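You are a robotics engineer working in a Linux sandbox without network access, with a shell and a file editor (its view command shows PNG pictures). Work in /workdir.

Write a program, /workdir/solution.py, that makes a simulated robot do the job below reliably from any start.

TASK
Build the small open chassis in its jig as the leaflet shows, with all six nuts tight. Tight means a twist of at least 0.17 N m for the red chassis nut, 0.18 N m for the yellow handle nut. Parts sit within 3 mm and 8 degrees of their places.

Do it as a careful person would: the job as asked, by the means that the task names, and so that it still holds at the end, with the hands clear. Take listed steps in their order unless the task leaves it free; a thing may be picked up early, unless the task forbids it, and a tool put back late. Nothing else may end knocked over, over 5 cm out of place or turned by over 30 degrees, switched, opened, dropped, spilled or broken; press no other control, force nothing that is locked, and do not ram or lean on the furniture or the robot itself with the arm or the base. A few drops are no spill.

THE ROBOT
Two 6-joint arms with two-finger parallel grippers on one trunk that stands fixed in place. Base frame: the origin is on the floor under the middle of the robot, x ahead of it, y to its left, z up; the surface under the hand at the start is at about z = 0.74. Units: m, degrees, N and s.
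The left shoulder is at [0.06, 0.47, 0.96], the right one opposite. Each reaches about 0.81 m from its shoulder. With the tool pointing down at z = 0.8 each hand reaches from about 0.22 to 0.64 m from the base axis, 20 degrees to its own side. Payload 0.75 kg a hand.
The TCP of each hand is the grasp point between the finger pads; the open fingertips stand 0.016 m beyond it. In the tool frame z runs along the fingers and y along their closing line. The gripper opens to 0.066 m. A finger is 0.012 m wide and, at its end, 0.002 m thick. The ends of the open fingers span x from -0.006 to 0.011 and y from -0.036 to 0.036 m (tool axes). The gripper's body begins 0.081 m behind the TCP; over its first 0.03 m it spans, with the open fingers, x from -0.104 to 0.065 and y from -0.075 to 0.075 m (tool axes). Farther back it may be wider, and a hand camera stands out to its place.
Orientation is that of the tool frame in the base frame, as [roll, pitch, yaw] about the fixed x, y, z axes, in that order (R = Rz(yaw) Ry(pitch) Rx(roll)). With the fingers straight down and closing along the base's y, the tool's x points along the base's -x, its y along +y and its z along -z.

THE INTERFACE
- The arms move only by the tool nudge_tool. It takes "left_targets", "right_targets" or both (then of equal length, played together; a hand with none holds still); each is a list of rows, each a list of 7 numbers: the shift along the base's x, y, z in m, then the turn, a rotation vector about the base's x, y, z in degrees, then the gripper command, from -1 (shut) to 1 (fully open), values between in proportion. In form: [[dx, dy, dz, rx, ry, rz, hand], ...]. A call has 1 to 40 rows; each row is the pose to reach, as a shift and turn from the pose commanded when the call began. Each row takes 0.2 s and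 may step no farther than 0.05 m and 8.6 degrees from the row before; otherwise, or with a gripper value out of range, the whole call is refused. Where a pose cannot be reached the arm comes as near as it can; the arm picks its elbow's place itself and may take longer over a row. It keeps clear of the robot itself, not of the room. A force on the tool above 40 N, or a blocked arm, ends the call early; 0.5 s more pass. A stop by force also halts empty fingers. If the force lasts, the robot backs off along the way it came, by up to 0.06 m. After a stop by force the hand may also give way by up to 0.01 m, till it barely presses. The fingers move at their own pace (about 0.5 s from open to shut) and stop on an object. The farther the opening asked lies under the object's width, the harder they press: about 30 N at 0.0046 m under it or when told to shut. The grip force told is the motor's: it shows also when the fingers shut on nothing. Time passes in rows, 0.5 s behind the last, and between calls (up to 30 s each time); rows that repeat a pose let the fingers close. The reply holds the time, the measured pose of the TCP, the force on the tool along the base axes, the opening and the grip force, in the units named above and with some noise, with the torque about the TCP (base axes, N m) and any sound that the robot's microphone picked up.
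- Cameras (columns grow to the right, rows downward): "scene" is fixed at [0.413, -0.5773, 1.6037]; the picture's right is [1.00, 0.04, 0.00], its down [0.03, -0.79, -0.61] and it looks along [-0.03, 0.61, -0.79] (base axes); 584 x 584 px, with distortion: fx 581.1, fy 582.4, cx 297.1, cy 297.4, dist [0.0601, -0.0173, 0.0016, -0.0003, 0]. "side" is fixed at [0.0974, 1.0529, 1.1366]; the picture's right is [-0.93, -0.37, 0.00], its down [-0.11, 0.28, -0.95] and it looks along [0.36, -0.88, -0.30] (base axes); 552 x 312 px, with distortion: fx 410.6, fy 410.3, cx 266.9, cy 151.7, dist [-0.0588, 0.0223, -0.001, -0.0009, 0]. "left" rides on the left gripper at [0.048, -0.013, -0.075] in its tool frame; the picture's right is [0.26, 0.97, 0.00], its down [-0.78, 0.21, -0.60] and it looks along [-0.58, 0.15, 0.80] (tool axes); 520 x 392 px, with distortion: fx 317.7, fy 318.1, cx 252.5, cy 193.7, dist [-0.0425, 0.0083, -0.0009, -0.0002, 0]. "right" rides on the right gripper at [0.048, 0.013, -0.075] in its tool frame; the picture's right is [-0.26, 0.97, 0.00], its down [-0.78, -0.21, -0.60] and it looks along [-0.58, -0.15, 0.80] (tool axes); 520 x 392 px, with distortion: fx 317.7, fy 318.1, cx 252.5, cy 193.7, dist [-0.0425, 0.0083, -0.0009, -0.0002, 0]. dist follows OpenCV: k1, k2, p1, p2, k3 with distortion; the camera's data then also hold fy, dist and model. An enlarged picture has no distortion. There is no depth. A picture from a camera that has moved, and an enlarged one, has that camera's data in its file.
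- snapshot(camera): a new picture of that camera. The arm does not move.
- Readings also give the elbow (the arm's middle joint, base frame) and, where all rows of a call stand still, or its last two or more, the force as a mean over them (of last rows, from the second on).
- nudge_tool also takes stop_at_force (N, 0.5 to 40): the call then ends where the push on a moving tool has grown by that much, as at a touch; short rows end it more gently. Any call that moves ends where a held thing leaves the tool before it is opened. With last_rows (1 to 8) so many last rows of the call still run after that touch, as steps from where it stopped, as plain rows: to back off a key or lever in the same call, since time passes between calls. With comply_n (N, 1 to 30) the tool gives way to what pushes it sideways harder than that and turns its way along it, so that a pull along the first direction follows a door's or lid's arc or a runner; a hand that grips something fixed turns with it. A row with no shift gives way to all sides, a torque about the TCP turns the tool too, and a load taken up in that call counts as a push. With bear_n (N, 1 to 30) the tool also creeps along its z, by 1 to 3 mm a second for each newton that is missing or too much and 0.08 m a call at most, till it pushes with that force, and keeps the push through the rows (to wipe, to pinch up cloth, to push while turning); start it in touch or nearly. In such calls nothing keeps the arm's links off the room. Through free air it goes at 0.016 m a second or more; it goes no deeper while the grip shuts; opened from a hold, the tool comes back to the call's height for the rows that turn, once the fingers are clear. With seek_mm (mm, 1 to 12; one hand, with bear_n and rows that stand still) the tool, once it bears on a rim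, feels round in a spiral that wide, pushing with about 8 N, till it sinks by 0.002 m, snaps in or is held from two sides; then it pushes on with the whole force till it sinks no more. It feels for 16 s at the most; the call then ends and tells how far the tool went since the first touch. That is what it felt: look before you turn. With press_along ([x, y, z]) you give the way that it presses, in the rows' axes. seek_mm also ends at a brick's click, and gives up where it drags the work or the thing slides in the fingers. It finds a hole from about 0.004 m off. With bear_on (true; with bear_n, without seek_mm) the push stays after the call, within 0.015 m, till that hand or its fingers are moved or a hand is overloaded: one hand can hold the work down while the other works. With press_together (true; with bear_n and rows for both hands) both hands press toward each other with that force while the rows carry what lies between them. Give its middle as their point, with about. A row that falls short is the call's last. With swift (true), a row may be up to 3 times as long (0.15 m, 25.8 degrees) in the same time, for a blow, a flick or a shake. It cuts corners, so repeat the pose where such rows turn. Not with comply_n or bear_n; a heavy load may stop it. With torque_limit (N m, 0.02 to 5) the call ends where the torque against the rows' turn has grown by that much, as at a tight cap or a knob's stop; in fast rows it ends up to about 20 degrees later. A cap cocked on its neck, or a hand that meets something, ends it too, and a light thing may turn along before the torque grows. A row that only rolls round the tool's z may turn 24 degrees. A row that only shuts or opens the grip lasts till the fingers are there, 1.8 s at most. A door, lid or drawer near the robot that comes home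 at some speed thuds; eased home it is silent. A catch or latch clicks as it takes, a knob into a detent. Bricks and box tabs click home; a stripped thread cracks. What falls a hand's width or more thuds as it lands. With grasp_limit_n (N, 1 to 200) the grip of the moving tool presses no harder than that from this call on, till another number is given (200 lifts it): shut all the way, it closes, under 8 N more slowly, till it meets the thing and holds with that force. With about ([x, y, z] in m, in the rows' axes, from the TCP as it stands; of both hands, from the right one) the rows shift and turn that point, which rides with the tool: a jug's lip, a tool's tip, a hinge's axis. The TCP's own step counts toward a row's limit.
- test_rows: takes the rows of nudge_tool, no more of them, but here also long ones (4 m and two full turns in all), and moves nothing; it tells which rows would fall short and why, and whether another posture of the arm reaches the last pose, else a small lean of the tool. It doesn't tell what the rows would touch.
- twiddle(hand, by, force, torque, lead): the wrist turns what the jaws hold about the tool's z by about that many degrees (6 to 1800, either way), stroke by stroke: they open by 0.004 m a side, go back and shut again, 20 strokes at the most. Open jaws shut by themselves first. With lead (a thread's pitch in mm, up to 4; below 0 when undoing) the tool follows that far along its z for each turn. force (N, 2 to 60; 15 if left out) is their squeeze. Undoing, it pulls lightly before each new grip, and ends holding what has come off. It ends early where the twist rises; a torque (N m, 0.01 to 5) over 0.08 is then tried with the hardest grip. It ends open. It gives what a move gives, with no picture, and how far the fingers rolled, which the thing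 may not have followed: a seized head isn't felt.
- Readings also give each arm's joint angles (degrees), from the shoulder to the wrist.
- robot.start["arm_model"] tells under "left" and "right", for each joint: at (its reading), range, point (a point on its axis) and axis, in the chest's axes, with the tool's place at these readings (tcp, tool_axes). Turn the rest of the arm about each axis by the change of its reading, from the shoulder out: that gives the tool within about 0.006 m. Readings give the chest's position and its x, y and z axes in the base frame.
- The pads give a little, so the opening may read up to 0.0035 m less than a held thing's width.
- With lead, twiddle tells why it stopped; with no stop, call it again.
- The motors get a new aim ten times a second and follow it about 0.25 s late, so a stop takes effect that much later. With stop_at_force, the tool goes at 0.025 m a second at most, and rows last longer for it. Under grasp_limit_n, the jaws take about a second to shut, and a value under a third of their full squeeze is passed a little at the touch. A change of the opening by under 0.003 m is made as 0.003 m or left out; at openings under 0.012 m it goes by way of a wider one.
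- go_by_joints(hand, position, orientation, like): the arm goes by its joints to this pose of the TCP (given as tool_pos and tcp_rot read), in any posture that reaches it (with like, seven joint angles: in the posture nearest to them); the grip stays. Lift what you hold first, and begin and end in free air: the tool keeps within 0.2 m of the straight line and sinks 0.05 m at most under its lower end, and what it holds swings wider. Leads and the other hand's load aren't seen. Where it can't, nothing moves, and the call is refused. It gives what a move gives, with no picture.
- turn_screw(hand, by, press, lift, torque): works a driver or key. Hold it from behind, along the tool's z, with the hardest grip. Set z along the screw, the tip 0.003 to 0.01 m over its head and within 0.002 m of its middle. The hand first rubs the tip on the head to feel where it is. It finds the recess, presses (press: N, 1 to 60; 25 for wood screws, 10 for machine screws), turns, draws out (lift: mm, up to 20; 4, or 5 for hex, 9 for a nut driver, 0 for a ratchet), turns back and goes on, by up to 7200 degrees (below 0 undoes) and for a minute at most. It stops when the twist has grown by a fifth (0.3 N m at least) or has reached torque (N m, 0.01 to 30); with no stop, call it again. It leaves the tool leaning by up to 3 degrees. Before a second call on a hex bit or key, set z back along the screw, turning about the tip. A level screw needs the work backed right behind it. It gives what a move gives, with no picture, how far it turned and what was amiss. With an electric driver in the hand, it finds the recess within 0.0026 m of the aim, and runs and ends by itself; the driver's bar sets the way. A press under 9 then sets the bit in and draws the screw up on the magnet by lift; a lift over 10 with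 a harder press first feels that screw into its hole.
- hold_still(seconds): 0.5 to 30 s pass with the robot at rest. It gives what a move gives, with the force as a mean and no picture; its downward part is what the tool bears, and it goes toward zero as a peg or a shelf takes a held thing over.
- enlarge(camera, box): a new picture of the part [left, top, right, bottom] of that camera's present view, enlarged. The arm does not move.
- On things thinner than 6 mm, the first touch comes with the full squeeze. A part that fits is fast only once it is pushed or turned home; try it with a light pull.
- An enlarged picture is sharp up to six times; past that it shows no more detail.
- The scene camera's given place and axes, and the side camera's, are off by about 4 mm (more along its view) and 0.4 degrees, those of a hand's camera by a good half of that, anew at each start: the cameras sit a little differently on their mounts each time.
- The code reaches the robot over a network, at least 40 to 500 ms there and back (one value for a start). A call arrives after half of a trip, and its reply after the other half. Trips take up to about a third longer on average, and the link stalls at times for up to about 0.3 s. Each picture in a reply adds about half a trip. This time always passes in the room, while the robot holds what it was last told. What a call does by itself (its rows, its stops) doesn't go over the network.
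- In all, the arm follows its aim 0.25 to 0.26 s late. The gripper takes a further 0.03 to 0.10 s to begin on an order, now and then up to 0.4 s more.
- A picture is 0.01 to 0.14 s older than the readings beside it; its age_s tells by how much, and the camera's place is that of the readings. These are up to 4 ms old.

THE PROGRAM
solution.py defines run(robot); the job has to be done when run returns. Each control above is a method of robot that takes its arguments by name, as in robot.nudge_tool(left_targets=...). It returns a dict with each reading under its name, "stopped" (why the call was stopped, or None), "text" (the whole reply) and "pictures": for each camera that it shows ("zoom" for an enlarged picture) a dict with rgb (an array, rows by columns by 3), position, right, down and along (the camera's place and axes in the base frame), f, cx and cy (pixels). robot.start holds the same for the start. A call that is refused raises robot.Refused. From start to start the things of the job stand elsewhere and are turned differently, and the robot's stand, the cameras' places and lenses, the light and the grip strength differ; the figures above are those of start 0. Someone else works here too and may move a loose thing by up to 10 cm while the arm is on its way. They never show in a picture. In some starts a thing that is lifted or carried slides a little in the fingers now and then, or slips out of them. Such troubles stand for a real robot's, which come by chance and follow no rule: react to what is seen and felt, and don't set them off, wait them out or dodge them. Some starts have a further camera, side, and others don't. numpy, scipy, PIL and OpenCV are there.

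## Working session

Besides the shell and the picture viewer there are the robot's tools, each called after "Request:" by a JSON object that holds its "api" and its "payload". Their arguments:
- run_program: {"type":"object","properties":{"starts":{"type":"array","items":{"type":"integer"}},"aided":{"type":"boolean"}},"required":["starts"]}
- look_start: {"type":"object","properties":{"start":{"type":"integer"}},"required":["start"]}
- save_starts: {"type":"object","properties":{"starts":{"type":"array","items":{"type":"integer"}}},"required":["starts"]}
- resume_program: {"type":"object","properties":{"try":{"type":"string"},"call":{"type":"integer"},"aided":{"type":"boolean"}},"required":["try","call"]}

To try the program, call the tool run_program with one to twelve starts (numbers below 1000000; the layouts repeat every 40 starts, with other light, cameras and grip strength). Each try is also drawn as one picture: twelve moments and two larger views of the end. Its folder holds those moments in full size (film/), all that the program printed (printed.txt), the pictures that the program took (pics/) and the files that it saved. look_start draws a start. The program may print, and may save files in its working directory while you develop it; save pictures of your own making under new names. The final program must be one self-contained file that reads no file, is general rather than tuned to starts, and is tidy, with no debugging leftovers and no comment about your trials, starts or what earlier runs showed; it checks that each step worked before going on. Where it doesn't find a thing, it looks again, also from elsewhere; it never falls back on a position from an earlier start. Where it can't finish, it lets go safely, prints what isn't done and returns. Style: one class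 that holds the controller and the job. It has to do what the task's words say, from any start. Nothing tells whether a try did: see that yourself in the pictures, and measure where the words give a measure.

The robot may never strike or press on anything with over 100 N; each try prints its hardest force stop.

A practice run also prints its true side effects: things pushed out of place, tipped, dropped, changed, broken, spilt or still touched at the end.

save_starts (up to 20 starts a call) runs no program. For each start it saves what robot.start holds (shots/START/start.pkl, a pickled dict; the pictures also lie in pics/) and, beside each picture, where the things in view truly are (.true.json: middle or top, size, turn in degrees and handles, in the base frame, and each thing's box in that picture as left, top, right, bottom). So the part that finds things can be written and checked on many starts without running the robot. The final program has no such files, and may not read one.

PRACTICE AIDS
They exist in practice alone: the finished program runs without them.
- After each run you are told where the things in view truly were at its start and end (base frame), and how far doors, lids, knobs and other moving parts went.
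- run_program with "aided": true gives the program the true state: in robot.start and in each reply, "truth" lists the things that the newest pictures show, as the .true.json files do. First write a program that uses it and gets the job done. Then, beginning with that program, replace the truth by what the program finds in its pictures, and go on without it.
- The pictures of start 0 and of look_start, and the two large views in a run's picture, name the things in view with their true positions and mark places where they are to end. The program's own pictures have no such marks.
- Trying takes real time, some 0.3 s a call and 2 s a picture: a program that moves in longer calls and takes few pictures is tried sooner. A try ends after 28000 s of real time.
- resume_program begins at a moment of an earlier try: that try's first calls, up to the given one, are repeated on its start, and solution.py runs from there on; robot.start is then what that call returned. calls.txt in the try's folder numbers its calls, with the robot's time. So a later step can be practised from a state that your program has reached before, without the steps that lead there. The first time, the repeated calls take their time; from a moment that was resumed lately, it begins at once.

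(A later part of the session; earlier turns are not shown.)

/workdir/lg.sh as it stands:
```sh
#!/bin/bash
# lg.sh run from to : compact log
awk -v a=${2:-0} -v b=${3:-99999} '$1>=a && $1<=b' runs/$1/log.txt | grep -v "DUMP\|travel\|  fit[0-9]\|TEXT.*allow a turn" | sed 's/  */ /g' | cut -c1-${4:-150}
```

```bash
cd /workdir; cat src/f4_handling.py
```

```text
    # ------------------------------------------------------------ travelling

    def lowest(self, arm, q):
        """How far over the table the hand and its load are in a posture."""
        gripper, camera, _, _, *load = self.moving_bodies(arm, q)
        return min(apply(body.pose, body.shape.cloud)[:, 2].min() for body in (gripper, camera, *load)) - TABLE

    def route(self, arm, goal):
        """A path that leads up, across over the tops of all loose parts, and down to a posture; None if none is clear."""
        scene = obstacles(self.furniture() + self.standing() + self.moving_bodies(self.other(arm), self.other(arm).q))
        needs = [max(CRUISE - self.lowest(arm, q), 0) for q in (arm.q, goal)]
        routes = []
        for first, last, fold in itertools.product((0, 0.04, 0.08, 0.16), (0, 0.04, 0.08, 0.16), (0, 0.35, 0.7, 1)):
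            up, down = hoist(arm.q, needs[0] + first), hoist(goal, needs[1] + last)[::-1]
            routes.append((up, [up[-1], folded(up[-1], fold), folded(down[0], fold), down[0]], down))
        routes.sort(key=lambda legs: leg_lengths(sum(legs, [])).sum())
        for room, (up, across, down) in itertools.product((14 * MM, 6 * MM), routes):
            postures = sweep(across, 0.02)
            postures = [postures[k] for k in np.argsort(np.arange(len(postures)) * 0.618034 % 1)]
            if all(leeway(q) > -2 * DEG and self.lowest(arm, q) > CRUISE - 0.01
                   and clearance(self.moving_bodies(arm, q), scene, 0.02) > room for q in postures):
                return [q for leg in (up, across, down) if leg_lengths(leg).sum() > MM for q in sweep(leg)] + [goal]
        return None

    def travel(self, arm, goal, gap=None):
        """Goes to a posture, and there sets the fingers to a gap."""
        arm.base = moved(arm.shoulder, arm.errors[6:12])
        self.update_tool(arm)
        path = self.route(arm, goal)
        if path is None:
            raise RuntimeError(f"the {arm.hand} arm finds no clear way")
        self.follow(arm, path, learn=0.2)
        self.expect(arm, self.tool_at(arm, goal), 0.012)
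        if gap is not None and abs(gap - arm.gap) > 2 * MM:
            self.set_gap(arm, gap)

    def parkings(self, arm):
        """Folded postures out of the way; those first that hide least of the table's middle from the fixed cameras."""
        middle = level_grid(np.arange(0.3, 0.66, 0.03), np.arange(-0.24, 0.3, 0.03)) + EZ * (TABLE + 0.05)
        postures = [np.array([np.sign(arm.base[1, 3]) * swing, -35, 125, 0, 80, 0]) * DEG for swing in (60, 90, 30, 0)]
        return sorted(postures, key=lambda q: sum(hidden(middle, eye.pose[:3, 3], world_solids(self.arm_bodies(arm, q))).sum()
                                                  for eye in self.eyes.values()))

    def park(self, arm):
        if np.abs(arm.q - arm.parking).max() > 5 * DEG:
            self.travel(arm, arm.parking)

    # ------------------------------------------------------------ measuring

    def fit(self, views, movers, start=3 * MM):
        """Fits the views' eyes, what is built so far, and the movers, each of which comes with its doubt."""
        built = [part for part in self.placed() if not any(part is body for body, _ in movers)]
        movers = movers + [(part, on_table(0.5 * MM, 0.6 * DEG)) for part in built]
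        bodies = [body for body, _ in movers]
        priors = [(thing, thing.pose, doubt) for thing, doubt in movers + [(view.eye, view.eye.doubt) for view in views]]
        return fit_edges(views, [self.jig] + bodies, priors, [self.leaflet] + self.standing(*bodies), start)

    def correct(self, arm, eye):
        """Sets the arm's whole frame off so that its camera is where it was measured; this holds nearby."""
        held = arm.held and arm.held.pose
        arm.base = eye.pose @ inverse(self.tool_at(arm, eye.q) @ arm.mount) @ arm.base
        if arm.held:
            arm.grasp = inverse(self.tool_at(arm, eye.q)) @ held
        self.update_tool(arm)

    def confirm(self, arm, part):
        """Finds a part anew from above it, since it or its neighbours may have been moved."""
        before, spots = part.pose, self.table_spots(2.5 * MM)
        views = [self.look(arm.hand), self.look_round("scene", core_of(part), 0.13)]
        self.doubt_parts(self.loose(), views)
        self.forget(part)
        guesses = [new_body(part.kind, before) for _ in range(2)]
        for view, guess in zip(views, guesses):
            fit_edges([view], [guess], [(guess, before, lying_doubt(part, 8 * MM, 8 * DEG))], self.masks(), 5 * MM)
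        found = [guess for guess in guesses if guess.match > MATCHED]
        for view in views:
            found += self.candidates(view, spots[norm(spots - before[:3, 3] * [1, 1, 0] - EZ * TABLE) < 0.13], False)
        known = len(self.parts)
        self.adopt(found, views, MATCHED + 0.06)
        near = [new for new in self.parts[known:] if new.kind == part.kind and norm((new.pose - before)[:3, 3]) < 12 * MM]
        if not near:
            raise RuntimeError(f"the {KINDS[part.kind].title} is not where it was")
        self.forget(near[0])
        self.parts.append(part)
        part.pose = min(near[0].pose @ like_turns(part.kind), key=lambda turned: norm(difference(turned, before)[3:]))

    def locate(self, arm, part, start):
        """Measures a loose part and its neighbours with the hand's own camera."""
        view = self.look(arm.hand, box_corners(part), 0.012 + start)
        near = [other for other in self.loose() if other is not part and in_picture(view, project(view, box_corners(other))[0]).any()]
        movers = [(part, lying_doubt(part, 2 * start, 6 * DEG))] + [(other, on_table(3 * MM, 3 * DEG)) for other in near]
        self.fit([view], movers, start)
        self.correct(arm, view.eye)
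        if part.match < 0.3:
            raise RuntimeError(f"the hand's camera does not see the {KINDS[part.kind].title}")

    def sight_part(self, arm, part, doubt):
        """Measures the hand's camera against a part that the other hand holds."""
        view = self.look(arm.hand, box_corners(part), doubt + 0.01)
        expected, eyes = view.eye.pose, []
        for shift in (-0.5, 0, 0.5):
            view.eye = Record(pose=expected @ pose(EZ * shift * doubt), q=arm.q)
            aim_roughly(view, part, doubt)
            fit_edges([view], [part], [(view.eye, view.eye.pose, in_space(doubt / 2, 3 * DEG))], start=4 * MM)
            eyes.append(view.eye)
        eye = max(eyes, key=lambda eye: eye.match)
        if eye.match < 0.35:
            raise RuntimeError(f"the {arm.hand} hand's camera does not see the {KINDS[part.kind].title}")
        self.correct(arm, eye)

    def measure(self, arm, part, goal, thorough=False):
        """Measures a part in or at the hand against the jig and what is built in it, with every camera that sees it.
        Where it is not found at once, or if asked to be thorough, it also tries slips in the fingers."""
        points, before = np.vstack([box_corners(part), box_corners(new_body(part.kind, goal))]), part.pose
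        views = [self.look(camera, points, 0.03) for camera in (arm.hand, *self.eyes)]
        self.fit(views, [(part, in_space(2 * MM, 2 * DEG))])
        if arm.held and (thorough or part.match < 0.5):
            tips = arm.tool @ pose(FINGERTIP)
            slips = [new_body(part.kind, tips @ pose(np.array([x, 0, z]) * MM, rot_y(tilt * DEG)) @ inverse(tips) @ before)
                     for x, z, tilt in itertools.product((-16, -8, 0, 8, 16), (-8, 0, 8), (-24, -12, 0, 12, 24))]
            for slip in slips:
                fit_edges(views, [slip], [(slip, slip.pose, in_space(4 * MM, 6 * DEG))], self.masks(), 4 * MM)
            part.pose = max([part, *slips], key=lambda body: body.match * body.seen / (body.seen + 20)).pose
            self.fit(views, [(part, in_space(2 * MM, 2 * DEG))], 2 * MM)
        if part.match < 0.35:
            part.pose = before
            raise RuntimeError(f"the cameras do not see the {KINDS[part.kind].title} where it should be")
        self.correct(arm, views[0].eye)
        for eye in self.eyes.values():
            eye.doubt = eye.covariance + in_space(0.1 * MM, 0.005 * DEG)

    def seat_for(self, name, nominal):
        """A nominal seat, shifted and turned onto the pegs as they stand."""
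        holes = apply(nominal, KINDS[name].holes)
        pegs = [(peg, part) for part in self.placed() for peg in apply(part.pose, KINDS[part.kind].pegs)]
        mates = [min(pegs, key=lambda peg: norm((peg[0] - hole)[:2])) for hole in holes] if name != "foot" else []
        if not mates:
            return nominal
        ends = np.array([peg for peg, _ in mates])
        heading = np.arctan2(*(ends[-1] - ends[0])[1::-1]) if len(ends) > 1 else yaw_of(mates[0][1].pose)
        turn = 0 if KINDS[name].nut else wrap(heading - yaw_of(nominal), np.pi / 2)
        return moved(nominal, np.r_[(ends - holes).mean(0)[:2], 0, 0, 0, turn])

    def home_for(self, name, nominal):
        """Where a part is to end. A second rail is set off like the first, so that their pegs keep their distance."""
        kind, across = KINDS[name], nominal[:3, 1]
        twins = self.placed(name) if len(kind.holes) > 1 and len(kind.pegs) else []
        return pose(1.3 * across * sum(across @ (twin.pose - self.jig.pose @ twin.place)[:3, 3] for twin in twins)) @ nominal

    @staticmethod
    def height_over(part, seat):
        """How far the higher of the part's holes is over its seat."""
        return apply(part.pose, KINDS[part.kind].holes)[:, 2].max() - seat[2, 3]

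    # ------------------------------------------------------------ taking and leaving

    def pick(self, carry):
        arm, part = carry.arm, carry.source.part
        self.park(self.other(arm))
        self.focus, grasp, tips = core_of(part), inverse(part.pose) @ carry.take, pose(FINGERTIP)
        gap, q = carry.width + 2 * carry.source.play, self.joints_to(arm, carry.take)
        postures = sorted(self.viewpoints(arm, self.focus, (0.22, 0.27, 0.33)), key=lambda other: leg_lengths([q, other])[0])
        self.travel(arm, next((other for other in postures[:6] if self.route(arm, other)), hoist(q, CRUISE)[-1]), FULL_GAP)
        self.confirm(arm, part)
        if (clearance(self.hand_bodies(arm, part.pose @ grasp, gap), self.scene(part)) < 0
                or leeway(self.joints_to(arm, part.pose @ grasp)) < -DEG):
            raise RuntimeError(f"the {KINDS[part.kind].title} cannot be taken as planned")
        self.set_gap(arm, gap)
        self.travel(arm, self.joints_to(arm, backed(part.pose @ grasp, 0.048)))
        self.locate(arm, part, 4 * MM)
        goal = part.pose @ grasp @ tips
        self.move(arm, backed(part.pose @ grasp, 0.033), raised(part.pose @ grasp, 5 * MM), step=0.012)
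        self.expect(arm, raised(part.pose @ grasp, 5 * MM), 6 * MM)
        self.settle(arm, tips, goal, 0.02, 1.2 * MM)
        self.dip(arm, tips, goal[2, 3] + 0.5 * MM)
        self.seize(carry, grasp)
        self.rise(arm, 0.03)

    def seize(self, carry, grasp):
        """Shuts the fingers on a part; the grasp is the tool's pose as planned, in the part's frame."""
        arm, part = carry.arm, carry.source.part
        self.set_gap(arm, 0, rows=4, grasp_limit_n=200)
        if not carry.width - 4 * MM < arm.gap < carry.width + 3 * MM:
            raise RuntimeError(f"the fingers did not close on the {KINDS[part.kind].title}")
        centred = inverse(arm.tool) @ part.pose
        centred[1, 3] -= apply(centred, grasp[:3, 3])[1]
        arm.held, arm.grasp, arm.carry = part, centred, carry

    def hand_over(self, giver, carry):
        """Passes the held part to the other hand, whose camera finds it first. The empty hand then backs away."""
        part, taker, grasp = giver.held, carry.arm, inverse(carry.source.where) @ carry.take
        self.travel(giver, carry.source.posture)
        self.set_gap(taker, carry.width + 2 * OPEN_PLAY)
        self.travel(taker, self.joints_to(taker, part.pose @ grasp @ STAND_OFF))
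        try:
            for share, doubt in ((0.5, 0.025), (0, 8 * MM)):
                self.sight_part(taker, part, doubt)
                self.close_in(taker, between(part.pose @ grasp, part.pose @ grasp @ STAND_OFF, share), 2 * MM)
            self.seize(carry, grasp)
            giver.held = None
        finally:
            empty, width = (giver, giver.carry.width) if taker.held else (taker, carry.width)
            self.set_gap(empty, width + 2 * OPEN_PLAY, rows=3)
            self.move(empty, empty.tool @ STAND_OFF, step=0.012)

    def deliver(self, arm):
        """Takes the held part to its place, or to a spot on the table; if it is held so that neither can be done, the other
        hand takes it over."""
        part, rests = arm.held, KINDS[arm.held.kind].rests
        self.park(self.other(arm))
        landing = self.landing(arm, rests[:1])
        arm.carry.tries += 1
        if landing is None and arm.carry.tries < 4:
            self.rise(arm, max(CRUISE - self.lowest(arm, arm.q), 0.01))
            self.measure(arm, part, part.pose, True)
            carry = self.meeting(arm)
            if carry:
                return self.hand_over(arm, carry)
        landing = landing or self.landing(arm, rests)
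        if landing is None:
            raise RuntimeError(f"the {KINDS[part.kind].title} cannot be put down anywhere")
        if landing.place is None:
            self.put_down(arm, landing.goal)
        else:
            self.insert(arm, landing.goal)
        if arm.carry.tries == 1:
            self.shun(arm.carry, -1)

    def put_down(self, arm, goal):
        self.travel(arm, self.joints_to(arm, raised(goal, 0.015) @ inverse(arm.grasp)))
        with contextlib.suppress(RuntimeError):
            self.measure(arm, arm.held, goal)
        self.move(arm, raised(goal, 4 * MM) @ inverse(arm.grasp), raised(goal, -1.5 * MM) @ inverse(arm.grasp), step=4 * MM)
        part = self.release(arm, goal)
        self.locate(arm, part, 4 * MM)

    def insert(self, arm, nominal):
        """Sets the held part over its pegs or pocket, sees that it has entered, and lowers it onto its seat."""
        part, kind = arm.held, KINDS[arm.held.kind]
        self.travel(arm, self.joints_to(arm, raised(nominal, kind.depth + 0.012) @ inverse(arm.grasp)))
        self.measure(arm, part, nominal, arm.carry.tries > 1)
        for attempt, probe in enumerate(PROBES):
            if self.enter(arm, nominal, probe, attempt > 0):
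                break
            self.move(arm, raised(arm.tool, 8 * MM), step=4 * MM)
            self.measure(arm, part, nominal, attempt == 1)
        else:
            raise RuntimeError(f"the {kind.title} does not enter its place")
        seat = self.seat_for(part.kind, nominal)
        self.push_home(arm, raised(seat, NUT_RUN - 1.5 * MM) if kind.nut else self.home_for(part.kind, nominal))
        self.release(arm, raised(seat, NUT_RUN - 2 * MM) if kind.nut else seat)
        self.measure(arm, part, seat)
        part.place, part.tight, part.tries = self.place_of(part), False, []
        if part.place is None:
            raise RuntimeError(f"the {kind.title} has not stayed in its place")
        part.pose = pose([*part.pose[:2, 3], (part.pose if kind.nut else seat)[2, 3]], rot_z(yaw_of(part.pose)))

    def enter(self, arm, nominal, probe, rubbing):
        """Lines the held part up just over its pegs, or by a probe's offset beside them, dips it, and may rub it about on
        their tips. Tells whether it has entered."""
        part, kind = arm.held, KINDS[arm.held.kind]
        for count in range(4):
            tips, before = raised(self.seat_for(part.kind, nominal), kind.depth), part.pose
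            self.settle(arm, arm.grasp, pose(probe) @ tips, kind.lever, 0.35 * MM)
            if count and norm(difference(part.pose, before) * [1, 1, 1, 0.1, 0.1, 0.1]) < 3 * MM:
                break
            self.measure(arm, part, nominal)
        for depth in (3 * MM, 5 * MM):
            self.dip(arm, arm.grasp, tips[2, 3] - depth)
            self.measure(arm, part, nominal)
            if not -ENTERED < self.height_over(part, tips) < -0.4 * MM:
                break
        if rubbing and self.height_over(part, tips) > -ENTERED:
            self.wriggle(arm, arm.grasp, raised(tips, -5 * MM), kind.lever, 2 * MM)
            self.measure(arm, part, nominal)
        return self.height_over(part, tips) < -ENTERED

    def push_home(self, arm, home):
        """Slides the held part down its pegs; where it catches, it is wriggled and pressed ever harder."""
        part, kind = arm.held, KINDS[arm.held.kind]
        for attempt in range(6):
            height, effort = self.height_over(part, home), min(attempt, 3) * MM
            if height > 1.2 * MM:
                if attempt:
                    self.wriggle(arm, arm.grasp, raised(home, height - 2 * MM - effort), kind.lever, effort)
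                self.move(arm, raised(home, -1.5 * MM - effort) @ inverse(arm.grasp), step=6 * MM)
                self.measure(arm, part, home)
            if self.height_over(part, home) <= 1.2 * MM + 0.3 * effort:
                return
        raise RuntimeError(f"the {kind.title} does not go down onto its seat")

    def release(self, arm, where):
        """Lets go of the held part, which is to stay where it is said to be, and lifts the hand off it."""
        part, arm.held = arm.held, None
        part.pose, self.focus = where, where[:3, 3]
        self.set_gap(arm, arm.carry.width + 2 * RELEASE_PLAY, rows=3)
        self.withdraw(arm)
        return part
```

```bash
cd /workdir; cat src/f5_nuts.py src/f6_job.py; cat expbase.py
```

```text
    # ------------------------------------------------------------ turning nuts

    @staticmethod
    def nut_tools(centre, lean, yaws):
        """Tool poses round a nut whose underside is at the centre; an upright tool only rolls from one to the next."""
        pad = np.array([3.5 * np.sin(lean), 0, 13]) * MM
        return [pose(centre + EZ * NUT_GRIP - turn @ pad, turn) for turn in (tool_turn(yaw, lean) for yaw in yaws)]

    def best_strokes(self, nut):
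        """The hand, the lean and the clockwise run of yaws for turning a nut: from one of its flats to the next if that
        can be, then with room to spare, without raising the shoulder, and as long as can be. What has failed counts for less.
        A stretched arm jitters, so the long strokes of an upright hand need a well bent elbow."""
        seat, scene, step = (self.jig.pose @ nut.place)[:3, 3], self.scene(nut), 2 * DEG
        gap, yaws, best = KINDS[nut.kind].holds[0].width + 7 * MM, -step * np.arange(180), Record(worth=10 * DEG, arm=None)
        for arm, lean in itertools.product(self.arms.values(), np.array([0, *range(10, 61, 5)]) * DEG):
            tools = self.nut_tools(seat + EZ * 3 * MM, lean, yaws)
            q = np.array([self.joints_to(arm, tool) for tool in tools])
            q_above = self.rough_joints(arm, np.array([backed(tool, 0.035) for tool in tools]))
            elbow = np.minimum(q[:, 2] - (33 if lean else 46) * DEG, q_above[:, 2] - 26 * DEG)
            room, change = np.minimum(leeway(q) - 2 * DEG, elbow / 3) / DEG * MM, q - np.roll(q, 1, 0)
            room[np.abs(change).max(1) > 3 * step] = 0
            for k in np.nonzero(room > 0)[0]:
                room[k] = min(room[k], clearance(self.hand_bodies(arm, tools[k], gap), scene) - 2 * MM)
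            for margin, sinking in itertools.product(np.array([0, 1, 2, 3]) * MM, (True, False)):
                tight = np.nonzero(np.tile((room <= margin) | sinking & (change[:, 1] < -0.01 * DEG), 2))[0]
                k = np.diff(tight).argmax()
                span = (tight[k + 1] - tight[k] - 2) * step
                worth = min(span, FLAT) + margin / MM * 0.8 * DEG + 0.02 * span - 0.05 * lean + 3 * DEG * sinking
                worth -= 8 * DEG * nut.tries.count((arm.hand, lean))
                if worth > best.worth:
                    best = Record(worth=worth, arm=arm, lean=lean, gap=gap, start=-step * (tight[k] + 1), span=span)
        if best.arm is None:
            raise RuntimeError(f"no hand can turn the {KINDS[nut.kind].title}")
        spare = best.span % FLAT if best.span > FLAT else 0
        best.start, best.span = best.start - spare / 2, best.span - spare
        best.lead = PITCH * max(best.span, FLAT) / (2 * np.pi)
        return best

    def swing(self, strokes, centre, first, last, learn=0.0):
        """Turns the hand about a nut from one angle of the stroke to another; tells the twist felt against it.
        While the fingers grip, the shoulder bears down on the nut, lest the hand's jitter lift a foot out of its pocket."""
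        arm, swift = strokes.arm, bool(strokes.lean == 0 and abs(last - first) > 2 * FLAT)
        angles = first + np.sign(last - first) * paced(abs(last - first), (21 if swift else 7.6) * DEG)
        path = [self.joints_to(arm, tool) + BEARING * (arm.grip == -1)
                for tool in self.nut_tools(centre, strokes.lean, strokes.start - angles)]
        self.follow(arm, path + path[-1:], learn=learn, swift=swift)
        return arm.torque[2]

    def let_go(self, strokes):
        """Opens the fingers from a nut, still half bearing on it."""
        strokes.arm.grip = grip_for(strokes.gap)
        self.play(strokes.arm, [strokes.arm.aim - BEARING / 2] * 2)

    def swing_back(self, strokes, centre):
        self.let_go(strokes)
        self.swing(strokes, centre, strokes.span, 0, learn=0.2)
        self.close_in(strokes.arm, *self.nut_tools(centre, strokes.lean, [strokes.start]), 3.5 * MM)

    def line_up(self, strokes, nut, angle):
        """Measures the nut and brings the open fingers round it, at an angle of the stroke."""
        self.measure(strokes.arm, nut, self.jig.pose @ nut.place)
        self.close_in(strokes.arm, *self.nut_tools(nut.pose[:3, 3], strokes.lean, [strokes.start - angle]), 2.2 * MM)

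    def nut_height(self, nut):
        return nut.pose[2, 3] - (self.jig.pose @ nut.place)[2, 3]

    def run_down(self, strokes, nut):
        """Spins a nut down its thread with a light grip till it is nearly seated or sinks no more."""
        stalls = 0
        while stalls < 3:
            height = self.nut_height(nut)
            count = int(min(height - 0.6 * len(nut.tries) * MM, 2 * MM) / strokes.lead)
            if count < 1:
                return
            for _ in range(count):
                self.set_gap(strokes.arm, 0, rows=1, grasp_limit_n=RUNNING_GRIP)
                self.swing(strokes, nut.pose[:3, 3], 0, strokes.span)
                if strokes.arm.gap < 0.75 * KINDS[nut.kind].holds[0].width:
                    raise RuntimeError(f"the fingers have slipped off the {KINDS[nut.kind].title}")
                nut.pose = raised(nut.pose, -0.8 * strokes.lead)
                self.swing_back(strokes, nut.pose[:3, 3])
            self.line_up(strokes, nut, 0)
            if height - self.nut_height(nut) < 0.3 * count * strokes.lead:
                if self.nut_height(nut) < SEATED:
                    return
                stalls += 1
                self.shake_down(strokes, nut)

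    def shake_down(self, strokes, nut):
        """Wriggles a nut while bearing on it, so that it finds its thread, and a lifted foot its pocket."""
        arm, centre = strokes.arm, pose(nut.pose[:3, 3])
        self.set_gap(arm, 0, rows=3, grasp_limit_n=200)
        self.wriggle(arm, inverse(arm.tool) @ centre, raised(centre, -5 * MM), 0.05, 4 * MM)
        self.let_go(strokes)
        self.line_up(strokes, nut, 0)

    def pull_tight(self, strokes, nut):
        """Turns a nut on in small steps with the hardest grip, till the twist beyond the joints' friction is ample,
        or the nut forces the fingers apart, or it has held against several strokes. Tells whether it came to that."""
        arm, centre, held = strokes.arm, nut.pose[:3, 3], 0
        steps = list(itertools.pairwise(np.linspace(0, strokes.span, int(strokes.span / (7.6 * DEG)) + 2)))
        friction = max(self.swing(strokes, centre, first, last) for first, last in steps[:6])
        self.swing(strokes, centre, steps[:6][-1][1], 0)
        for _ in range(int((self.nut_height(nut) + 0.8 * MM) / PITCH * 2 * np.pi / strokes.span) + 1):
            self.set_gap(arm, 0, rows=3, grasp_limit_n=200)
            least, most = arm.gap, 0
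            for first, last in steps:
                twist = self.swing(strokes, centre, first, last) - friction
                least, most = min(least, arm.gap), max(most, twist)
                if twist > AMPLE_TWIST or (twist > FELT_TWIST and arm.gap > least + 0.6 * MM):
                    return True
                if arm.gap < 0.8 * KINDS[nut.kind].holds[0].width:
                    return False
            held += most > FELT_TWIST
            if held == 4:
                return True
            nut.pose = raised(nut.pose, -np.clip(self.nut_height(nut), 0, 0.8 * strokes.lead))
            centre = nut.pose[:3, 3]
            self.swing_back(strokes, centre)
        return False

    def tighten(self, nut):
        """Comes down on the nut in mid stroke, where there is most room, rehearses the stroke, and turns the nut tight."""
        strokes, seat = self.best_strokes(nut), self.jig.pose @ nut.place
        arm, self.focus, middle = strokes.arm, seat[:3, 3], strokes.span / 2
        nut.tries = nut.tries + [(arm.hand, strokes.lean)]
        self.park(self.other(arm))
        tool = self.nut_tools(nut.pose[:3, 3], strokes.lean, [strokes.start - middle])[0]
        self.travel(arm, self.joints_to(arm, backed(tool, 0.035)), strokes.gap)
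        self.line_up(strokes, nut, middle)
        for first, last in itertools.pairwise((middle, 0, strokes.span, 0)):
            self.swing(strokes, nut.pose[:3, 3], first, last, learn=0.3)
        self.line_up(strokes, nut, 0)
        self.run_down(strokes, nut)
        resisted = self.pull_tight(strokes, nut)
        self.let_go(strokes)
        self.withdraw(arm)
        self.measure(arm, nut, seat)
        nut.tight = resisted and self.nut_height(nut) < min(0.7 + 0.5 * len(nut.tries), 2.5) * MM
        if not nut.tight:
            raise RuntimeError(f"the {KINDS[nut.kind].title} has not come tight")
    # ------------------------------------------------------------ the leaflet's steps

    def prepare(self):
        """Finds the jig and the leaflet, measures cameras and arms against the jig, and finds the parts."""
        for arm in self.arms.values():
            self.take_aim(arm)
            self.calibrate_mount(arm)
        for k, camera in itertools.product(range(4), self.eyes):
            for arm in self.arms.values():
                arm.parking = self.parkings(arm)[k]
                self.follow(arm, sweep([arm.q, arm.parking]), learn=0.2)
            self.jig = self.find_jig(camera)
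            if self.jig.match > MATCHED:
                break
        else:
            raise RuntimeError("the jig is not in sight")
        self.leaflet = new_body("leaflet", self.jig.pose @ pose([0.12, 0, 0]))
        self.calibrate_eyes()
        self.find_leaflet()
        for arm in self.arms.values():
            self.calibrate_arm(arm)
            self.park(arm)
        self.survey()
        self.prepared = True

    def take_stock(self):
        """After a setback: frees and lifts the hands, and looks at what has become of the parts."""
        focus = self.focus
        for arm in self.arms.values():
            if arm.held and not self.holds(arm):
                focus = arm.tool[:3, 3]
                self.forget(arm.held)
                arm.held = None
        for arm in self.arms.values():
            if not arm.held and arm.grip < -0.99:
                self.set_gap(arm, arm.gap + 2 * OPEN_PLAY, rows=3)
            if self.lowest(arm, arm.q) < CRUISE - 0.01:
                self.rise(arm, CRUISE - self.lowest(arm, arm.q))
        if not any(arm.held for arm in self.arms.values()):
            self.survey(focus)

    def inspect(self, name):
        """Ends a step of the leaflet: with the hands out of the way, the fixed cameras must show its parts in their places."""
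        for arm in self.arms.values():
            self.park(arm)
        self.inspected.add(name)
        self.focus, corners = self.jig.pose[:3, 3], [box_corners(part) for part in self.placed(name)]
        self.doubt_parts(self.placed(name), [self.look(camera, corners) for camera in self.eyes])
        if self.open_places(name):
            raise RuntimeError(f"a {KINDS[name].title} is not in its place")

    def next_step(self):
        """Does what comes next by the leaflet, and tells whether there was anything to do."""
        holders = [arm for arm in self.arms.values() if arm.held]
        slack = [part for part in self.placed() if KINDS[part.kind].nut and not part.tight]
        name = next((name for name in KINDS if self.open_places(name) or name not in self.inspected), None)
        if holders:
            self.deliver(holders[0])
        elif slack:
            self.tighten(slack[0])
        elif name and not self.open_places(name):
            self.inspect(name)
        elif name and not self.loose(name):
            raise RuntimeError(f"a {KINDS[name].title} is not to be found")
        elif name:
            carry = self.plan(name)
            self.shun(carry, 1)
            self.pick(carry)
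        return bool(holders or slack or name)

    def build(self):
        """Works through the steps, taking stock after each setback, and ends with free hands."""
        idle, done = 0, 0
        while idle < 24:
            try:
                if not self.prepared:
                    self.prepare()
                elif self.upset:
                    self.take_stock()
                elif not self.next_step():
                    break
                self.upset = False
            except (RuntimeError, ValueError, self.robot.Refused) as setback:
                self.report(setback)
                self.upset = True
            progress = sum(1 + part.tight for part in self.placed())
            idle, done = (0, progress) if progress > done else (idle + 1, done)
        self.leave()

    def report(self, setback):
        print(f"Setback: {setback}")

    def leave(self):
        """Puts down what is still held, takes the hands away, and says what is not done."""
        for arm in self.arms.values():
            try:
                if arm.held:
                    arm.carry.tries = 3
                    self.deliver(arm)
                if self.prepared:
                    self.park(arm)
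            except (RuntimeError, ValueError, self.robot.Refused) as setback:
                self.report(setback)
        undone = [f"{len(self.open_places(name))} x {kind.title} not in place" for name, kind in KINDS.items() if self.open_places(name)]
        undone += [f"{KINDS[part.kind].title} not tight" for part in self.placed() if KINDS[part.kind].nut and not part.tight]
        print("Not done: " + "; ".join(undone) if undone else "The chassis is built and its six nuts are tight.")


def run(robot):
    ChassisBuilder(robot).build()
import traceback, copy
def f1(v): return '['+' '.join('%.1f'%x for x in np.ravel(v))+']'
class Stop(Exception): pass
class X(ChassisBuilder):
    ncall=0; told=[]; nfit=0; save=True; now=0; nset=0; truth=[]; until=None; MAXSET=8; recheck=False; TMAX=4700; checked=[]
    def say(s,*a): log(f'{s.ncall:4d} {s.now:5.0f}s',*a)
    def read(s,r):
        super().read(r); s.now=r['time_s']
        if s.save:
            with open('replies.pkl','ab') as f: pickle.dump((s.ncall,{k:v for k,v in r.items() if k not in('pictures','truth','arm_model')}),f)
        if s.ncall and r['stopped']: s.say('STOPPED',r['stopped'][:300])
        new=[l[:200] for l in r.get('text','').split('\n') if not l.startswith(('left_','right_','time_s','chest','moved','held still')) and (l[:14] not in s.told or 'ound' in l or 'heard' in l)]
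        if new and s.ncall: s.say('TEXT',new); s.told=s.told+[l[:14] for l in new]
    def call(s,name,**a):
        if s.now>s.TMAX: raise Stop()
        s.ncall+=1; return super().call(name,**a)
    def look(s,*a,**k):
        s.ncall+=1; return super().look(*a,**k)
    def rel(s,p,ref=None):
        ref=s.jig.pose if ref is None else ref
        return f1(difference(p,ref)*U6)
    def fit(s,views,movers,start=3*MM):
        b=[m.pose for m,_ in movers]; e=[v.eye.pose for v in views]; t=time.process_time()
        sets=super().fit(views,movers,start); s.nfit+=1
        if movers:
            m=movers[0][0]
            s.say(f'    fit{s.nfit} {m.kind} m={m.match:.2f} n={m.seen:.0f} d',s.rel(m.pose,b[0]),'sd',f1(np.sqrt(np.diag(m.covariance))*U6),'eyes',[round(float(v.eye.match),2) for v in views],s.rel(views[0].eye.pose,e[0]),f'{time.process_time()-t:.1f}s')
        if s.save: tile([overlay(v,sets) for v in views],3,f'fit{s.nfit:03d}.jpg')
        return sets
    def measure(s,a,part,goal,thorough=False):
        s.flush()
        r=super().measure(a,part,goal,thorough)
        d=difference(part.pose,goal); d[5]=wrap(yaw_of(part.pose)-yaw_of(goal),2*np.pi/KINDS[part.kind].turns)
        d[3:5]=(goal[:3,:3]@np.cross(EZ,goal[:3,:3].T@part.pose[:3,2]))[:2]
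        s.say('   measured',part.kind,f1(d*U6),'F',f1(a.force),'gap %.1f'%(a.gap*1e3)); return r
    def settle(s,a,f,g,*x,**k):
        n=s.ncall; super().settle(a,f,g,*x,**k); s.say('    settle',s.ncall-n,'q3 %.0f'%(a.q[2]/DEG),s.rel(a.tool@f,g))
    def travel(s,a,goal,gap=None):
        t=time.process_time(); super().travel(a,goal,gap); s.say('  travel',a.hand,f1(goal/DEG),f1((a.q-goal)/DEG),f'{time.process_time()-t:.1f}s')
    def plan(s,name):
        t=time.process_time(); c=super().plan(name)
        s.say('PLAN',name,c.arm.hand,'cost %.1f'%c.cost,'w',c.width*1e3,'tip',f1(apply(c.grasp,FINGERTIP)*1e3),'lean %.0f'%(np.arccos(-c.grasp[2,2])/DEG),'from',s.rel(c.source.where),'to',s.rel(c.target.where),'relay' if c.target.place is None else '',f'{time.process_time()-t:.1f}s'); return c
    def pick(s,c):
        super().pick(c); s.say(' picked gap %.1f'%(c.arm.gap*1e3),'sq',c.arm.squeeze,'tips in part',f1(apply(inverse(c.arm.grasp),FINGERTIP)*1e3))
    def deliver(s,a):
        p=a.held; super().deliver(a); s.say('DELIVERED',p.kind,s.rel(p.pose),p.place is not None)
    def best_strokes(s,n):
        b=super().best_strokes(n); s.say('STROKES',b.arm.hand,'lean %.0f'%(b.lean/DEG),round(b.start/DEG),round(b.span/DEG)); return b
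    felt=[]
    def flush(s):
        if s.felt: s.say('     felt',' '.join(s.felt)); s.felt=[]
    def swing(s,st,c,a,b,**k):
        z=apply(st.arm.tool,EZ*13*MM)[2]; t=super().swing(st,c,a,b,**k); z1=apply(st.arm.tool,EZ*13*MM)[2]
        if b>a: s.felt=s.felt+['%.1f/%.0f'%(st.arm.gap*1e3,t*100)+('(%.0f%+.1f)'%((z-c[2]-NUT_GRIP)*1e3,(z1-z)*1e3) if st.arm.grip<-0.99 else '')]
        if b<a and len(s.felt)>3 and s.pulling: s.flush()
        return t
    def let_go(s,st):
        z=apply(st.arm.tool,PAD)[2]; super().let_go(st); s.felt=s.felt+['o%.0f'%((apply(st.arm.tool,PAD)[2]-z)*1e3)]
    pulling=False
    def pull_tight(s,st,n):
        s.flush(); s.pulling=True
        try: r=super().pull_tight(st,n)
        finally: s.pulling=False; s.flush()
        s.say('   PULLED',r); return r
    def tighten(s,n):
        super().tighten(n); s.say('TIGHT',n.kind,s.rel(n.pose))
    def survey(s,focus=None):
        t=time.process_time(); super().survey(focus)
        s.say('SURVEY',None if focus is None else f1(focus*1e3),'missing',{n:s.missing(n) for n in KINDS if s.missing(n)},f'{time.process_time()-t:.0f}s')
        s.say('   ',' '.join(f"{p.kind}{'*' if p.place is not None else ''}{f1(np.r_[difference(p.pose,s.jig.pose)[:3]*1e3,tilt_of(p.pose)/DEG])}" for p in s.parts))
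    def report(s,e):
        tb=traceback.extract_tb(e.__traceback__)
        s.say('SETBACK',repr(e)[:300],'<',' '.join(f'{f.name}:{f.lineno}' for f in tb[1:] if f.name not in('call','read'))); s.nset+=1
        print(f'{s.ncall} {s.now:.0f}s',str(e)[:150])
        if s.nset>s.MAXSET: raise Stop()
    def next_step(s):
        s.dump()
        for k in ('red','yellow'):
            if s.recheck and k not in s.checked and not s.open_places(k) and all(p.tight for p in s.placed(k)):
                s.checked=s.checked+[k]; s.say('RECHECK',k)
                for p in sorted(s.placed(k),key=lambda p:s.remoteness(p.place))[-2 if k=='red' else -1:]: p.tight=False; p.tries=[]
        if s.until and not s.open_places(s.until) and all(p.tight for p in s.placed() if KINDS[p.kind].nut): raise Stop()
        return super().next_step()
    def take_stock(s):
        s.dump(); super().take_stock()
    def dump(s):
        try: s.call('hold_still',seconds=0.5)
        except RuntimeError as e: s.say('dump',e)
        d={k:v for k,v in s.__dict__.items() if k not in('robot','nset','until','MAXSET')}
        for a in s.arms.values():
            if a.carry:
                for st in (a.carry.source,a.carry.target): st.scene=st.tools=st.reach=st.known=None
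        for l in s.lenses.values(): l.rgb=l.rgb[...,:0]
        with open(f'state_{s.ncall}_{s.now:.1f}_{s.arms["left"].q[0]/DEG:.0f}.pkl','wb') as f:
            p=pickle.Pickler(f); ids={id(v):('shape',k) for k,v in SHAPES.items()}
            ids.update({id(pl):('place',n,k) for n,kind in KINDS.items() for k,pl in enumerate(kind.places)})
            p.persistent_id=lambda o: ids.get(id(o)); p.dump(d)
        s.say('DUMP')
    @classmethod
    def load(cls,robot,path):
        s=cls.__new__(cls); u=pickle.Unpickler(open(path,'rb'))
        u.persistent_load=lambda k: SHAPES[k[1]] if k[0]=='shape' else KINDS[k[1]].places[k[2]]
        s.__dict__.update(u.load()); s.robot=robot
        s.inspected=getattr(s,"inspected",{n for n in KINDS if not s.open_places(n)})
        return s
    @classmethod
    def open(cls,robot):
        t=robot.start['time_s']
        if t<1: return cls(robot)
        c=sorted(glob.glob('/workdir/runs/*/state_*_*_*.pkl'),key=lambda f:abs(float(f.split('_')[-2])-t))
        best=None
        for f in c[:6]:
            s=cls.load(robot,f); q=[a.q for a in s.arms.values()]; ChassisBuilder.read(s,robot.start)
            e=max(np.abs(a.q-b).max() for a,b in zip(s.arms.values(),q))/DEG+abs(float(f.split('_')[-2])-t)
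            if best is None or e<best[0]: best=(e,s,f)
        log('RESUMED',best[2],best[0]); return best[1]
def go(robot,cls=None,**k):
    s=(cls or X).open(robot); s.__dict__.update(k)
    try: s.build()
    except Stop: print('stopped early')
    except Exception: log(traceback.format_exc()); print(traceback.format_exc()[-600:])
    s.say('END cpu %.0f'%time.process_time()); print('end',s.ncall,s.now,len(s.placed()),sum(p.tight for p in s.placed()))
def _meeting(s,g):
    m=ChassisBuilder.meeting(s,g); s.say('MEETING',m and ('%.1f'%m.cost,f1(m.source.posture/DEG),f1(s.joints_to(m.arm,m.take)/DEG),f1(apply(m.grasp,FINGERTIP)*1e3))); return m
def _sight_part(s,a,part,doubt):
    t=a.tool; ChassisBuilder.sight_part(s,a,part,doubt); s.say('  sighted',s.rel(a.tool,t))
def _close_in(s,a,tool,tol):
    n,t=s.ncall,a.tool
    try: ChassisBuilder.close_in(s,a,tool,tol)
    finally:
        if s.ncall>n: s.felt=s.felt+[f'C{s.ncall-n}'+f1((t-tool)[:3,3]*1e3).replace(' ',',')]
X.meeting,X.sight_part,X.close_in=_meeting,_sight_part,_close_in
def _inspect(s,name):
    g=globals(); old=g['agreement']; out=[]
    def spy(*a,**k): r=old(*a,**k); out.append('%.2f'%r); return r
    g['agreement']=spy
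    try: ChassisBuilder.inspect(s,name)
    finally: g['agreement']=old; s.say('INSPECT',name,len(s.eyes),*out)
def _wriggle(s,*a):
    s.flush(); ChassisBuilder.wriggle(s,*a); s.say('    wriggled')
X.inspect,X.wriggle=_inspect,_wriggle
```

```bash
cd /workdir; for r in runs/034_*; do echo "== $r"; grep "SETBACK\|INSPECT" $r/log.txt | sed 's/  */ /g; s/RuntimeError//' | cut -c1-170; done
```

```text
== runs/034_start120
 216 441s INSPECT foot 2 0.66 0.58 0.68 0.62 0.58 0.57 0.65 0.58
 300 591s INSPECT long 2 0.66 0.55 0.65 0.53
 376 722s SETBACK ('stopped in row 6 (left hand): the held thing left the tool; the commanded pose is now the measured one') < next_step:2350 next_step:2187 deliver:2313 
 426 836s INSPECT cross 2 0.64 0.66 0.65 0.68
 848 1720s SETBACK ('stopped in row 10 (left hand): the held thing left the tool; the commanded pose is now the measured one') < next_step:2350 next_step:2189 tighten:233
 879 1794s SETBACK ('stopped in row 15 (left hand): the held thing left the tool; the commanded pose is now the measured one') < next_step:2350 next_step:2189 tighten:233
1074 2193s SETBACK ('the red nut has not come tight') < next_step:2350 next_step:2189 tighten:2333 tighten:2129
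1218 2480s SETBACK ('the red nut has not come tight') < next_step:2350 next_step:2189 tighten:2333 tighten:2129
== runs/034_start122
 246 437s INSPECT foot 2 0.65 0.60 0.69 0.56 0.67 0.62 0.68 0.63
 331 560s SETBACK ("the hand's camera does not see the long rail") < next_step:2350 next_step:2197 pick:2311 pick:1858 locate:1783
 385 669s INSPECT long 2 0.69 0.60 0.72 0.62
 525 884s INSPECT cross 2 0.66 0.68 0.59 0.71
1500 2551s INSPECT red 2 0.70 0.70 0.70 0.69 0.71 0.73 0.67 0.72
== runs/034_start125
 296 494s INSPECT foot 2 0.68 0.57 0.68 0.52 0.64 0.59 0.66 0.62
 384 610s INSPECT long 2 0.67 0.53 0.63 0.52
 490 739s INSPECT cross 2 0.66 0.65 0.67 0.62
1381 2143s INSPECT red 2 0.69 0.69 0.64 0.70 0.68 0.73 0.70 0.72
== runs/034_start126
 308 412s SETBACK ('the foot does not enter its place') < next_step:2350 next_step:2187 deliver:2313 deliver:1913 insert:1936
 519 612s SETBACK ('the foot does not enter its place') < next_step:2350 next_step:2187 deliver:2313 deliver:1913 insert:1936
 750 841s SETBACK ('the foot does not enter its place') < next_step:2350 next_step:2187 deliver:2313 deliver:1913 insert:1936
 940 1102s INSPECT foot 2 0.68 0.46 0.68 0.54 0.66 0.54 0.67 0.62
1023 1211s INSPECT long 2 0.64 0.58 0.66 0.66
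1126 1337s INSPECT cross 2 0.67 0.67 0.70 0.68
2040 2829s SETBACK ('the red nut has not come tight') < next_step:2350 next_step:2189 tighten:2333 tighten:2129
== runs/034_start129
 243 404s INSPECT foot 2 0.63 0.58 0.68 0.53 0.61 0.60 0.68
 362 570s INSPECT long 2 0.69 0.64 0.65
 449 702s INSPECT cross 2 0.66 0.67 0.60 0.68
1413 2284s INSPECT red 2 0.71 0.69 0.71 0.69 0.71 0.69 0.71
== runs/034_start132
 296 603s INSPECT foot 2 0.60 0.60 0.61 0.64 0.61 0.56 0.64 0.58
 396 778s INSPECT long 2 0.60 0.51 0.63 0.55
 490 935s INSPECT cross 2 0.60 0.64 0.53 0.70
== runs/034_start134
 272 484s INSPECT foot 2 0.68 0.57 0.67 0.60 0.70 0.64 0.67 0.60
 367 624s INSPECT long 2 0.66 0.58 0.66 0.63
 481 793s INSPECT cross 2 0.69 0.70 0.70 0.73
 828 1412s SETBACK ("the hand's camera does not see the red nut") < next_step:2350 next_step:2197 pick:2311 pick:1858 locate:1783
 948 1630s SETBACK ('stopped in row 11 (left hand): the held thing left the tool; the commanded pose is now the measured one') < next_step:2350 next_step:2189 tighten:233
 974 1685s SETBACK ('stopped in row 14 (left hand): the held thing left the tool; the commanded pose is now the measured one') < next_step:2350 next_step:2189 tighten:233
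1001 1735s SETBACK ('stopped in row 13 (left hand): the held thing left the tool; the commanded pose is now the measured one') < next_step:2350 next_step:2189 tighten:233
1028 1786s SETBACK ('stopped in row 14 (left hand): the held thing left the tool; the commanded pose is now the measured one') < next_step:2350 next_step:2189 tighten:233
== runs/034_start135
 310 474s INSPECT foot 2 0.53 0.59 0.63 0.58 0.62 0.64 0.65 0.58
 397 609s INSPECT long 2 0.62 0.55 0.65 0.60
 535 803s INSPECT cross 2 0.67 0.64 0.60 0.68
1236 1957s SETBACK ("the hand's camera does not see the red nut") < next_step:2350 next_step:2197 pick:2311 pick:1858 locate:1783
1553 2480s INSPECT red 2 0.72 0.72 0.74 0.64 0.71 0.71 0.73 0.72
1619 2589s SETBACK ('stopped in row 5 (right hand): the held thing left the tool; the commanded pose is now the measured one') < next_step:2350 next_step:2187 deliver:231
== runs/034_start137
 241 409s INSPECT foot 2 0.65 0.50 0.68 0.54 0.65 0.58 0.64 0.63
 369 576s INSPECT long 2 0.65 0.64 0.64 0.61
 471 709s INSPECT cross 2 0.65 0.69 0.68 0.67
1554 2639s SETBACK ('stopped in row 21 (left hand): the held thing left the tool; the commanded pose is now the measured one') < next_step:2350 next_step:2189 tighten:233
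1725 2984s INSPECT red 2 0.68 0.68 0.68 0.72 0.70 0.72 0.69 0.73
== runs/034_start138
 259 529s INSPECT foot 2 0.67 0.54 0.67 0.68 0.57 0.64
 267 550s SETBACK ("the hand's camera does not see the long rail") < next_step:2350 next_step:2197 pick:2311 pick:1858 locate:1783
 390 777s INSPECT long 2 0.61 0.73 0.64
 499 955s INSPECT cross 2 0.56 0.64 0.58
1315 2495s INSPECT red 2 0.71 0.72 0.71 0.68 0.72
== runs/034_start139
 245 515s INSPECT foot 2 0.61 0.54 0.62 0.55 0.66 0.53 0.64 0.65
 359 728s INSPECT long 2 0.63 0.60 0.64 0.58
 479 969s INSPECT cross 2 0.59 0.69 0.64 0.64
== runs/034_start50
 248 459s INSPECT foot 2 0.68 0.60 0.71 0.69 0.58 0.68
 342 595s INSPECT long 2 0.70 0.66 0.69
 451 745s INSPECT cross 2 0.68 0.67 0.70 0.72
 789 1345s SETBACK ("the hand's camera does not see the red nut") < next_step:2350 next_step:2197 pick:2311 pick:1858 locate:1783
 914 1584s SETBACK ('stopped in row 6 (left hand): the held thing left the tool; the commanded pose is now the measured one') < next_step:2350 next_step:2189 tighten:2333
 943 1651s SETBACK ('stopped in row 16 (right hand): the held thing left the tool; the commanded pose is now the measured one') < next_step:2350 next_step:2189 tighten:23
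1221 2185s SETBACK ('the red nut has not come tight') < next_step:2350 next_step:2189 tighten:2333 tighten:2129
1409 2544s SETBACK ('the red nut has not come tight') < next_step:2350 next_step:2189 tighten:2333 tighten:2129
```

```bash
cd /workdir; ./lg.sh 034_start126 130 330 170 | head -70
```

```text
 130 236s measured foot [0.1 -0.4 2.5 0.3 0.7 -0.1] F [1.4 -1.6 4.2] gap 23.0
 134 238s measured foot [0.1 -0.4 2.5 0.3 0.7 -0.3] F [-11.7 14.9 6.6] gap 23.0
 135 247s wriggled
 138 247s measured foot [0.1 -0.4 2.3 -0.1 -0.3 0.1] F [13.0 -15.0 -1.2] gap 23.0
 142 249s measured foot [0.4 -1.1 10.2 -0.6 -0.4 0.1] F [14.0 -17.9 -6.4] gap 23.0
 147 261s settle 5 q3 53 [0.5 -1.1 4.1 -0.8 -0.4 0.0]
 150 261s measured foot [0.7 -2.4 7.4 -0.8 -0.4 -0.0] F [-7.0 8.5 -1.7] gap 23.0
 151 262s settle 1 q3 53 [1.0 -1.6 4.2 -0.8 -0.4 -0.0]
 155 264s measured foot [0.3 -2.1 4.3 -1.0 -0.4 -0.3] F [1.9 -2.9 5.6] gap 23.0
 156 273s wriggled
 159 273s measured foot [0.1 -0.4 2.3 0.3 0.1 0.2] F [11.6 -13.8 -1.0] gap 23.0
 163 275s measured foot [0.0 -0.4 9.0 0.2 0.1 0.4] F [10.6 -12.8 -8.2] gap 23.0
 166 279s settle 3 q3 51 [0.9 -1.1 4.1 0.4 0.3 0.4]
 169 279s measured foot [0.2 -1.2 7.4 0.3 0.2 0.4] F [-9.9 12.8 2.5] gap 23.0
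 169 279s settle 0 q3 51 [1.1 -1.7 4.3 0.3 0.2 0.4]
 173 281s measured foot [-0.1 -0.8 3.2 0.3 0.3 0.2] F [2.4 -3.6 5.1] gap 23.0
 174 290s wriggled
 177 290s measured foot [0.1 -0.4 2.3 -0.0 -0.2 0.1] F [5.5 -5.4 0.5] gap 23.0
 181 292s measured foot [1.0 -1.8 10.2 -0.7 -0.4 0.1] F [12.6 -17.2 -8.2] gap 23.0
 192 304s settle 11 q3 52 [1.3 -1.6 4.5 -0.4 -0.5 -0.0]
 195 304s measured foot [2.4 -1.6 7.7 -0.3 -0.6 0.1] F [2.2 -3.2 -2.6] gap 23.0
 203 313s settle 8 q3 52 [0.6 -1.1 3.3 -0.1 -0.3 0.1]
 207 314s measured foot [0.1 0.1 2.3 -0.0 -0.1 0.1] F [3.6 -4.5 5.7] gap 23.0
 211 317s measured foot [0.1 0.1 2.3 0.1 -0.0 0.3] F [-1.9 2.8 6.3] gap 23.0
 212 326s wriggled
 215 326s measured foot [0.1 -0.4 2.3 0.0 -0.2 0.2] F [12.0 -13.5 -1.0] gap 23.0
 219 327s measured foot [-0.9 0.6 8.0 0.3 0.0 0.1] F [8.9 -11.3 -6.4] gap 23.0
 223 332s settle 4 q3 52 [1.3 -1.3 5.1 -0.1 -0.4 0.2]
 226 332s measured foot [0.2 -2.1 8.5 -0.4 -0.4 0.1] F [-1.4 1.0 -0.5] gap 23.0
 226 332s settle 0 q3 53 [1.0 -1.6 5.3 -0.4 -0.4 0.1]
 230 335s measured foot [-0.4 -0.3 2.5 -0.2 -0.1 0.2] F [-9.5 12.9 5.4] gap 23.0
 234 337s measured foot [-0.3 -0.4 2.5 -0.2 -0.1 0.3] F [-8.4 10.1 5.8] gap 23.0
 235 346s wriggled
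 238 346s measured foot [0.1 -0.4 2.3 0.2 0.0 0.3] F [11.0 -13.0 -0.9] gap 23.0
 242 348s measured foot [0.2 -0.9 10.1 -0.1 -0.0 0.1] F [14.2 -19.4 -6.3] gap 23.0
 252 358s settle 10 q3 51 [0.7 -1.3 3.7 -0.3 -0.0 -0.1]
 255 358s measured foot [1.5 -2.2 6.9 -0.4 -0.1 -0.1] F [10.0 -13.2 -7.1] gap 23.0
 261 365s settle 6 q3 52 [1.2 -1.4 4.7 -0.7 -0.2 -0.2]
 265 367s measured foot [1.1 -1.3 3.6 -0.6 -0.0 0.1] F [-11.0 15.1 6.7] gap 23.0
 266 376s wriggled
 269 376s measured foot [0.1 -0.4 2.3 0.0 -0.0 0.1] F [10.7 -13.0 0.5] gap 23.0
 273 378s measured foot [0.1 0.0 10.6 0.2 0.2 -0.1] F [13.4 -15.2 -5.8] gap 23.0
 274 379s settle 1 q3 52 [1.3 -1.5 5.3 -0.1 -0.0 -0.2]
 277 379s measured foot [1.2 -1.2 8.5 -0.2 -0.1 -0.3] F [-6.7 8.1 1.7] gap 23.0
 296 399s settle 19 q3 52 [0.6 -0.9 4.8 -0.3 0.6 -0.2]
 300 401s measured foot [-0.1 0.6 2.9 -0.3 0.5 -0.1] F [-6.6 8.2 4.1] gap 23.0
 301 410s wriggled
 304 410s measured foot [0.1 -0.4 2.3 -0.2 -0.2 -0.3] F [12.9 -16.4 -2.3] gap 23.0
 308 412s measured foot [-0.1 -0.4 9.1 -0.4 -0.3 0.0] F [8.0 -9.7 -7.9] gap 23.0
 308 412s SETBACK RuntimeError('the foot does not enter its place') < next_step:2350 next_step:2187 deliver:2313 deliver:1913 insert:1936
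 315 420s measured foot [-1.2 0.1 15.8 -0.6 0.3 0.1] F [1.1 -2.2 4.1] gap 23.0
 317 427s settle 2 q3 53 [1.2 -1.6 5.2 -1.0 -0.2 0.2]
 320 427s measured foot [1.0 -1.8 8.3 -1.1 -0.3 -0.1] F [9.9 -11.3 -2.5] gap 23.0
 321 428s settle 1 q3 53 [1.1 -1.4 5.2 -1.0 -0.2 -0.1]
 325 430s measured foot [-0.2 -0.4 2.5 -0.5 0.0 -0.3] F [-10.8 12.9 5.2] gap 23.0
 329 433s measured foot [-0.2 -0.3 2.5 -0.5 0.0 -0.1] F [-8.1 9.7 8.4] gap 23.0
```

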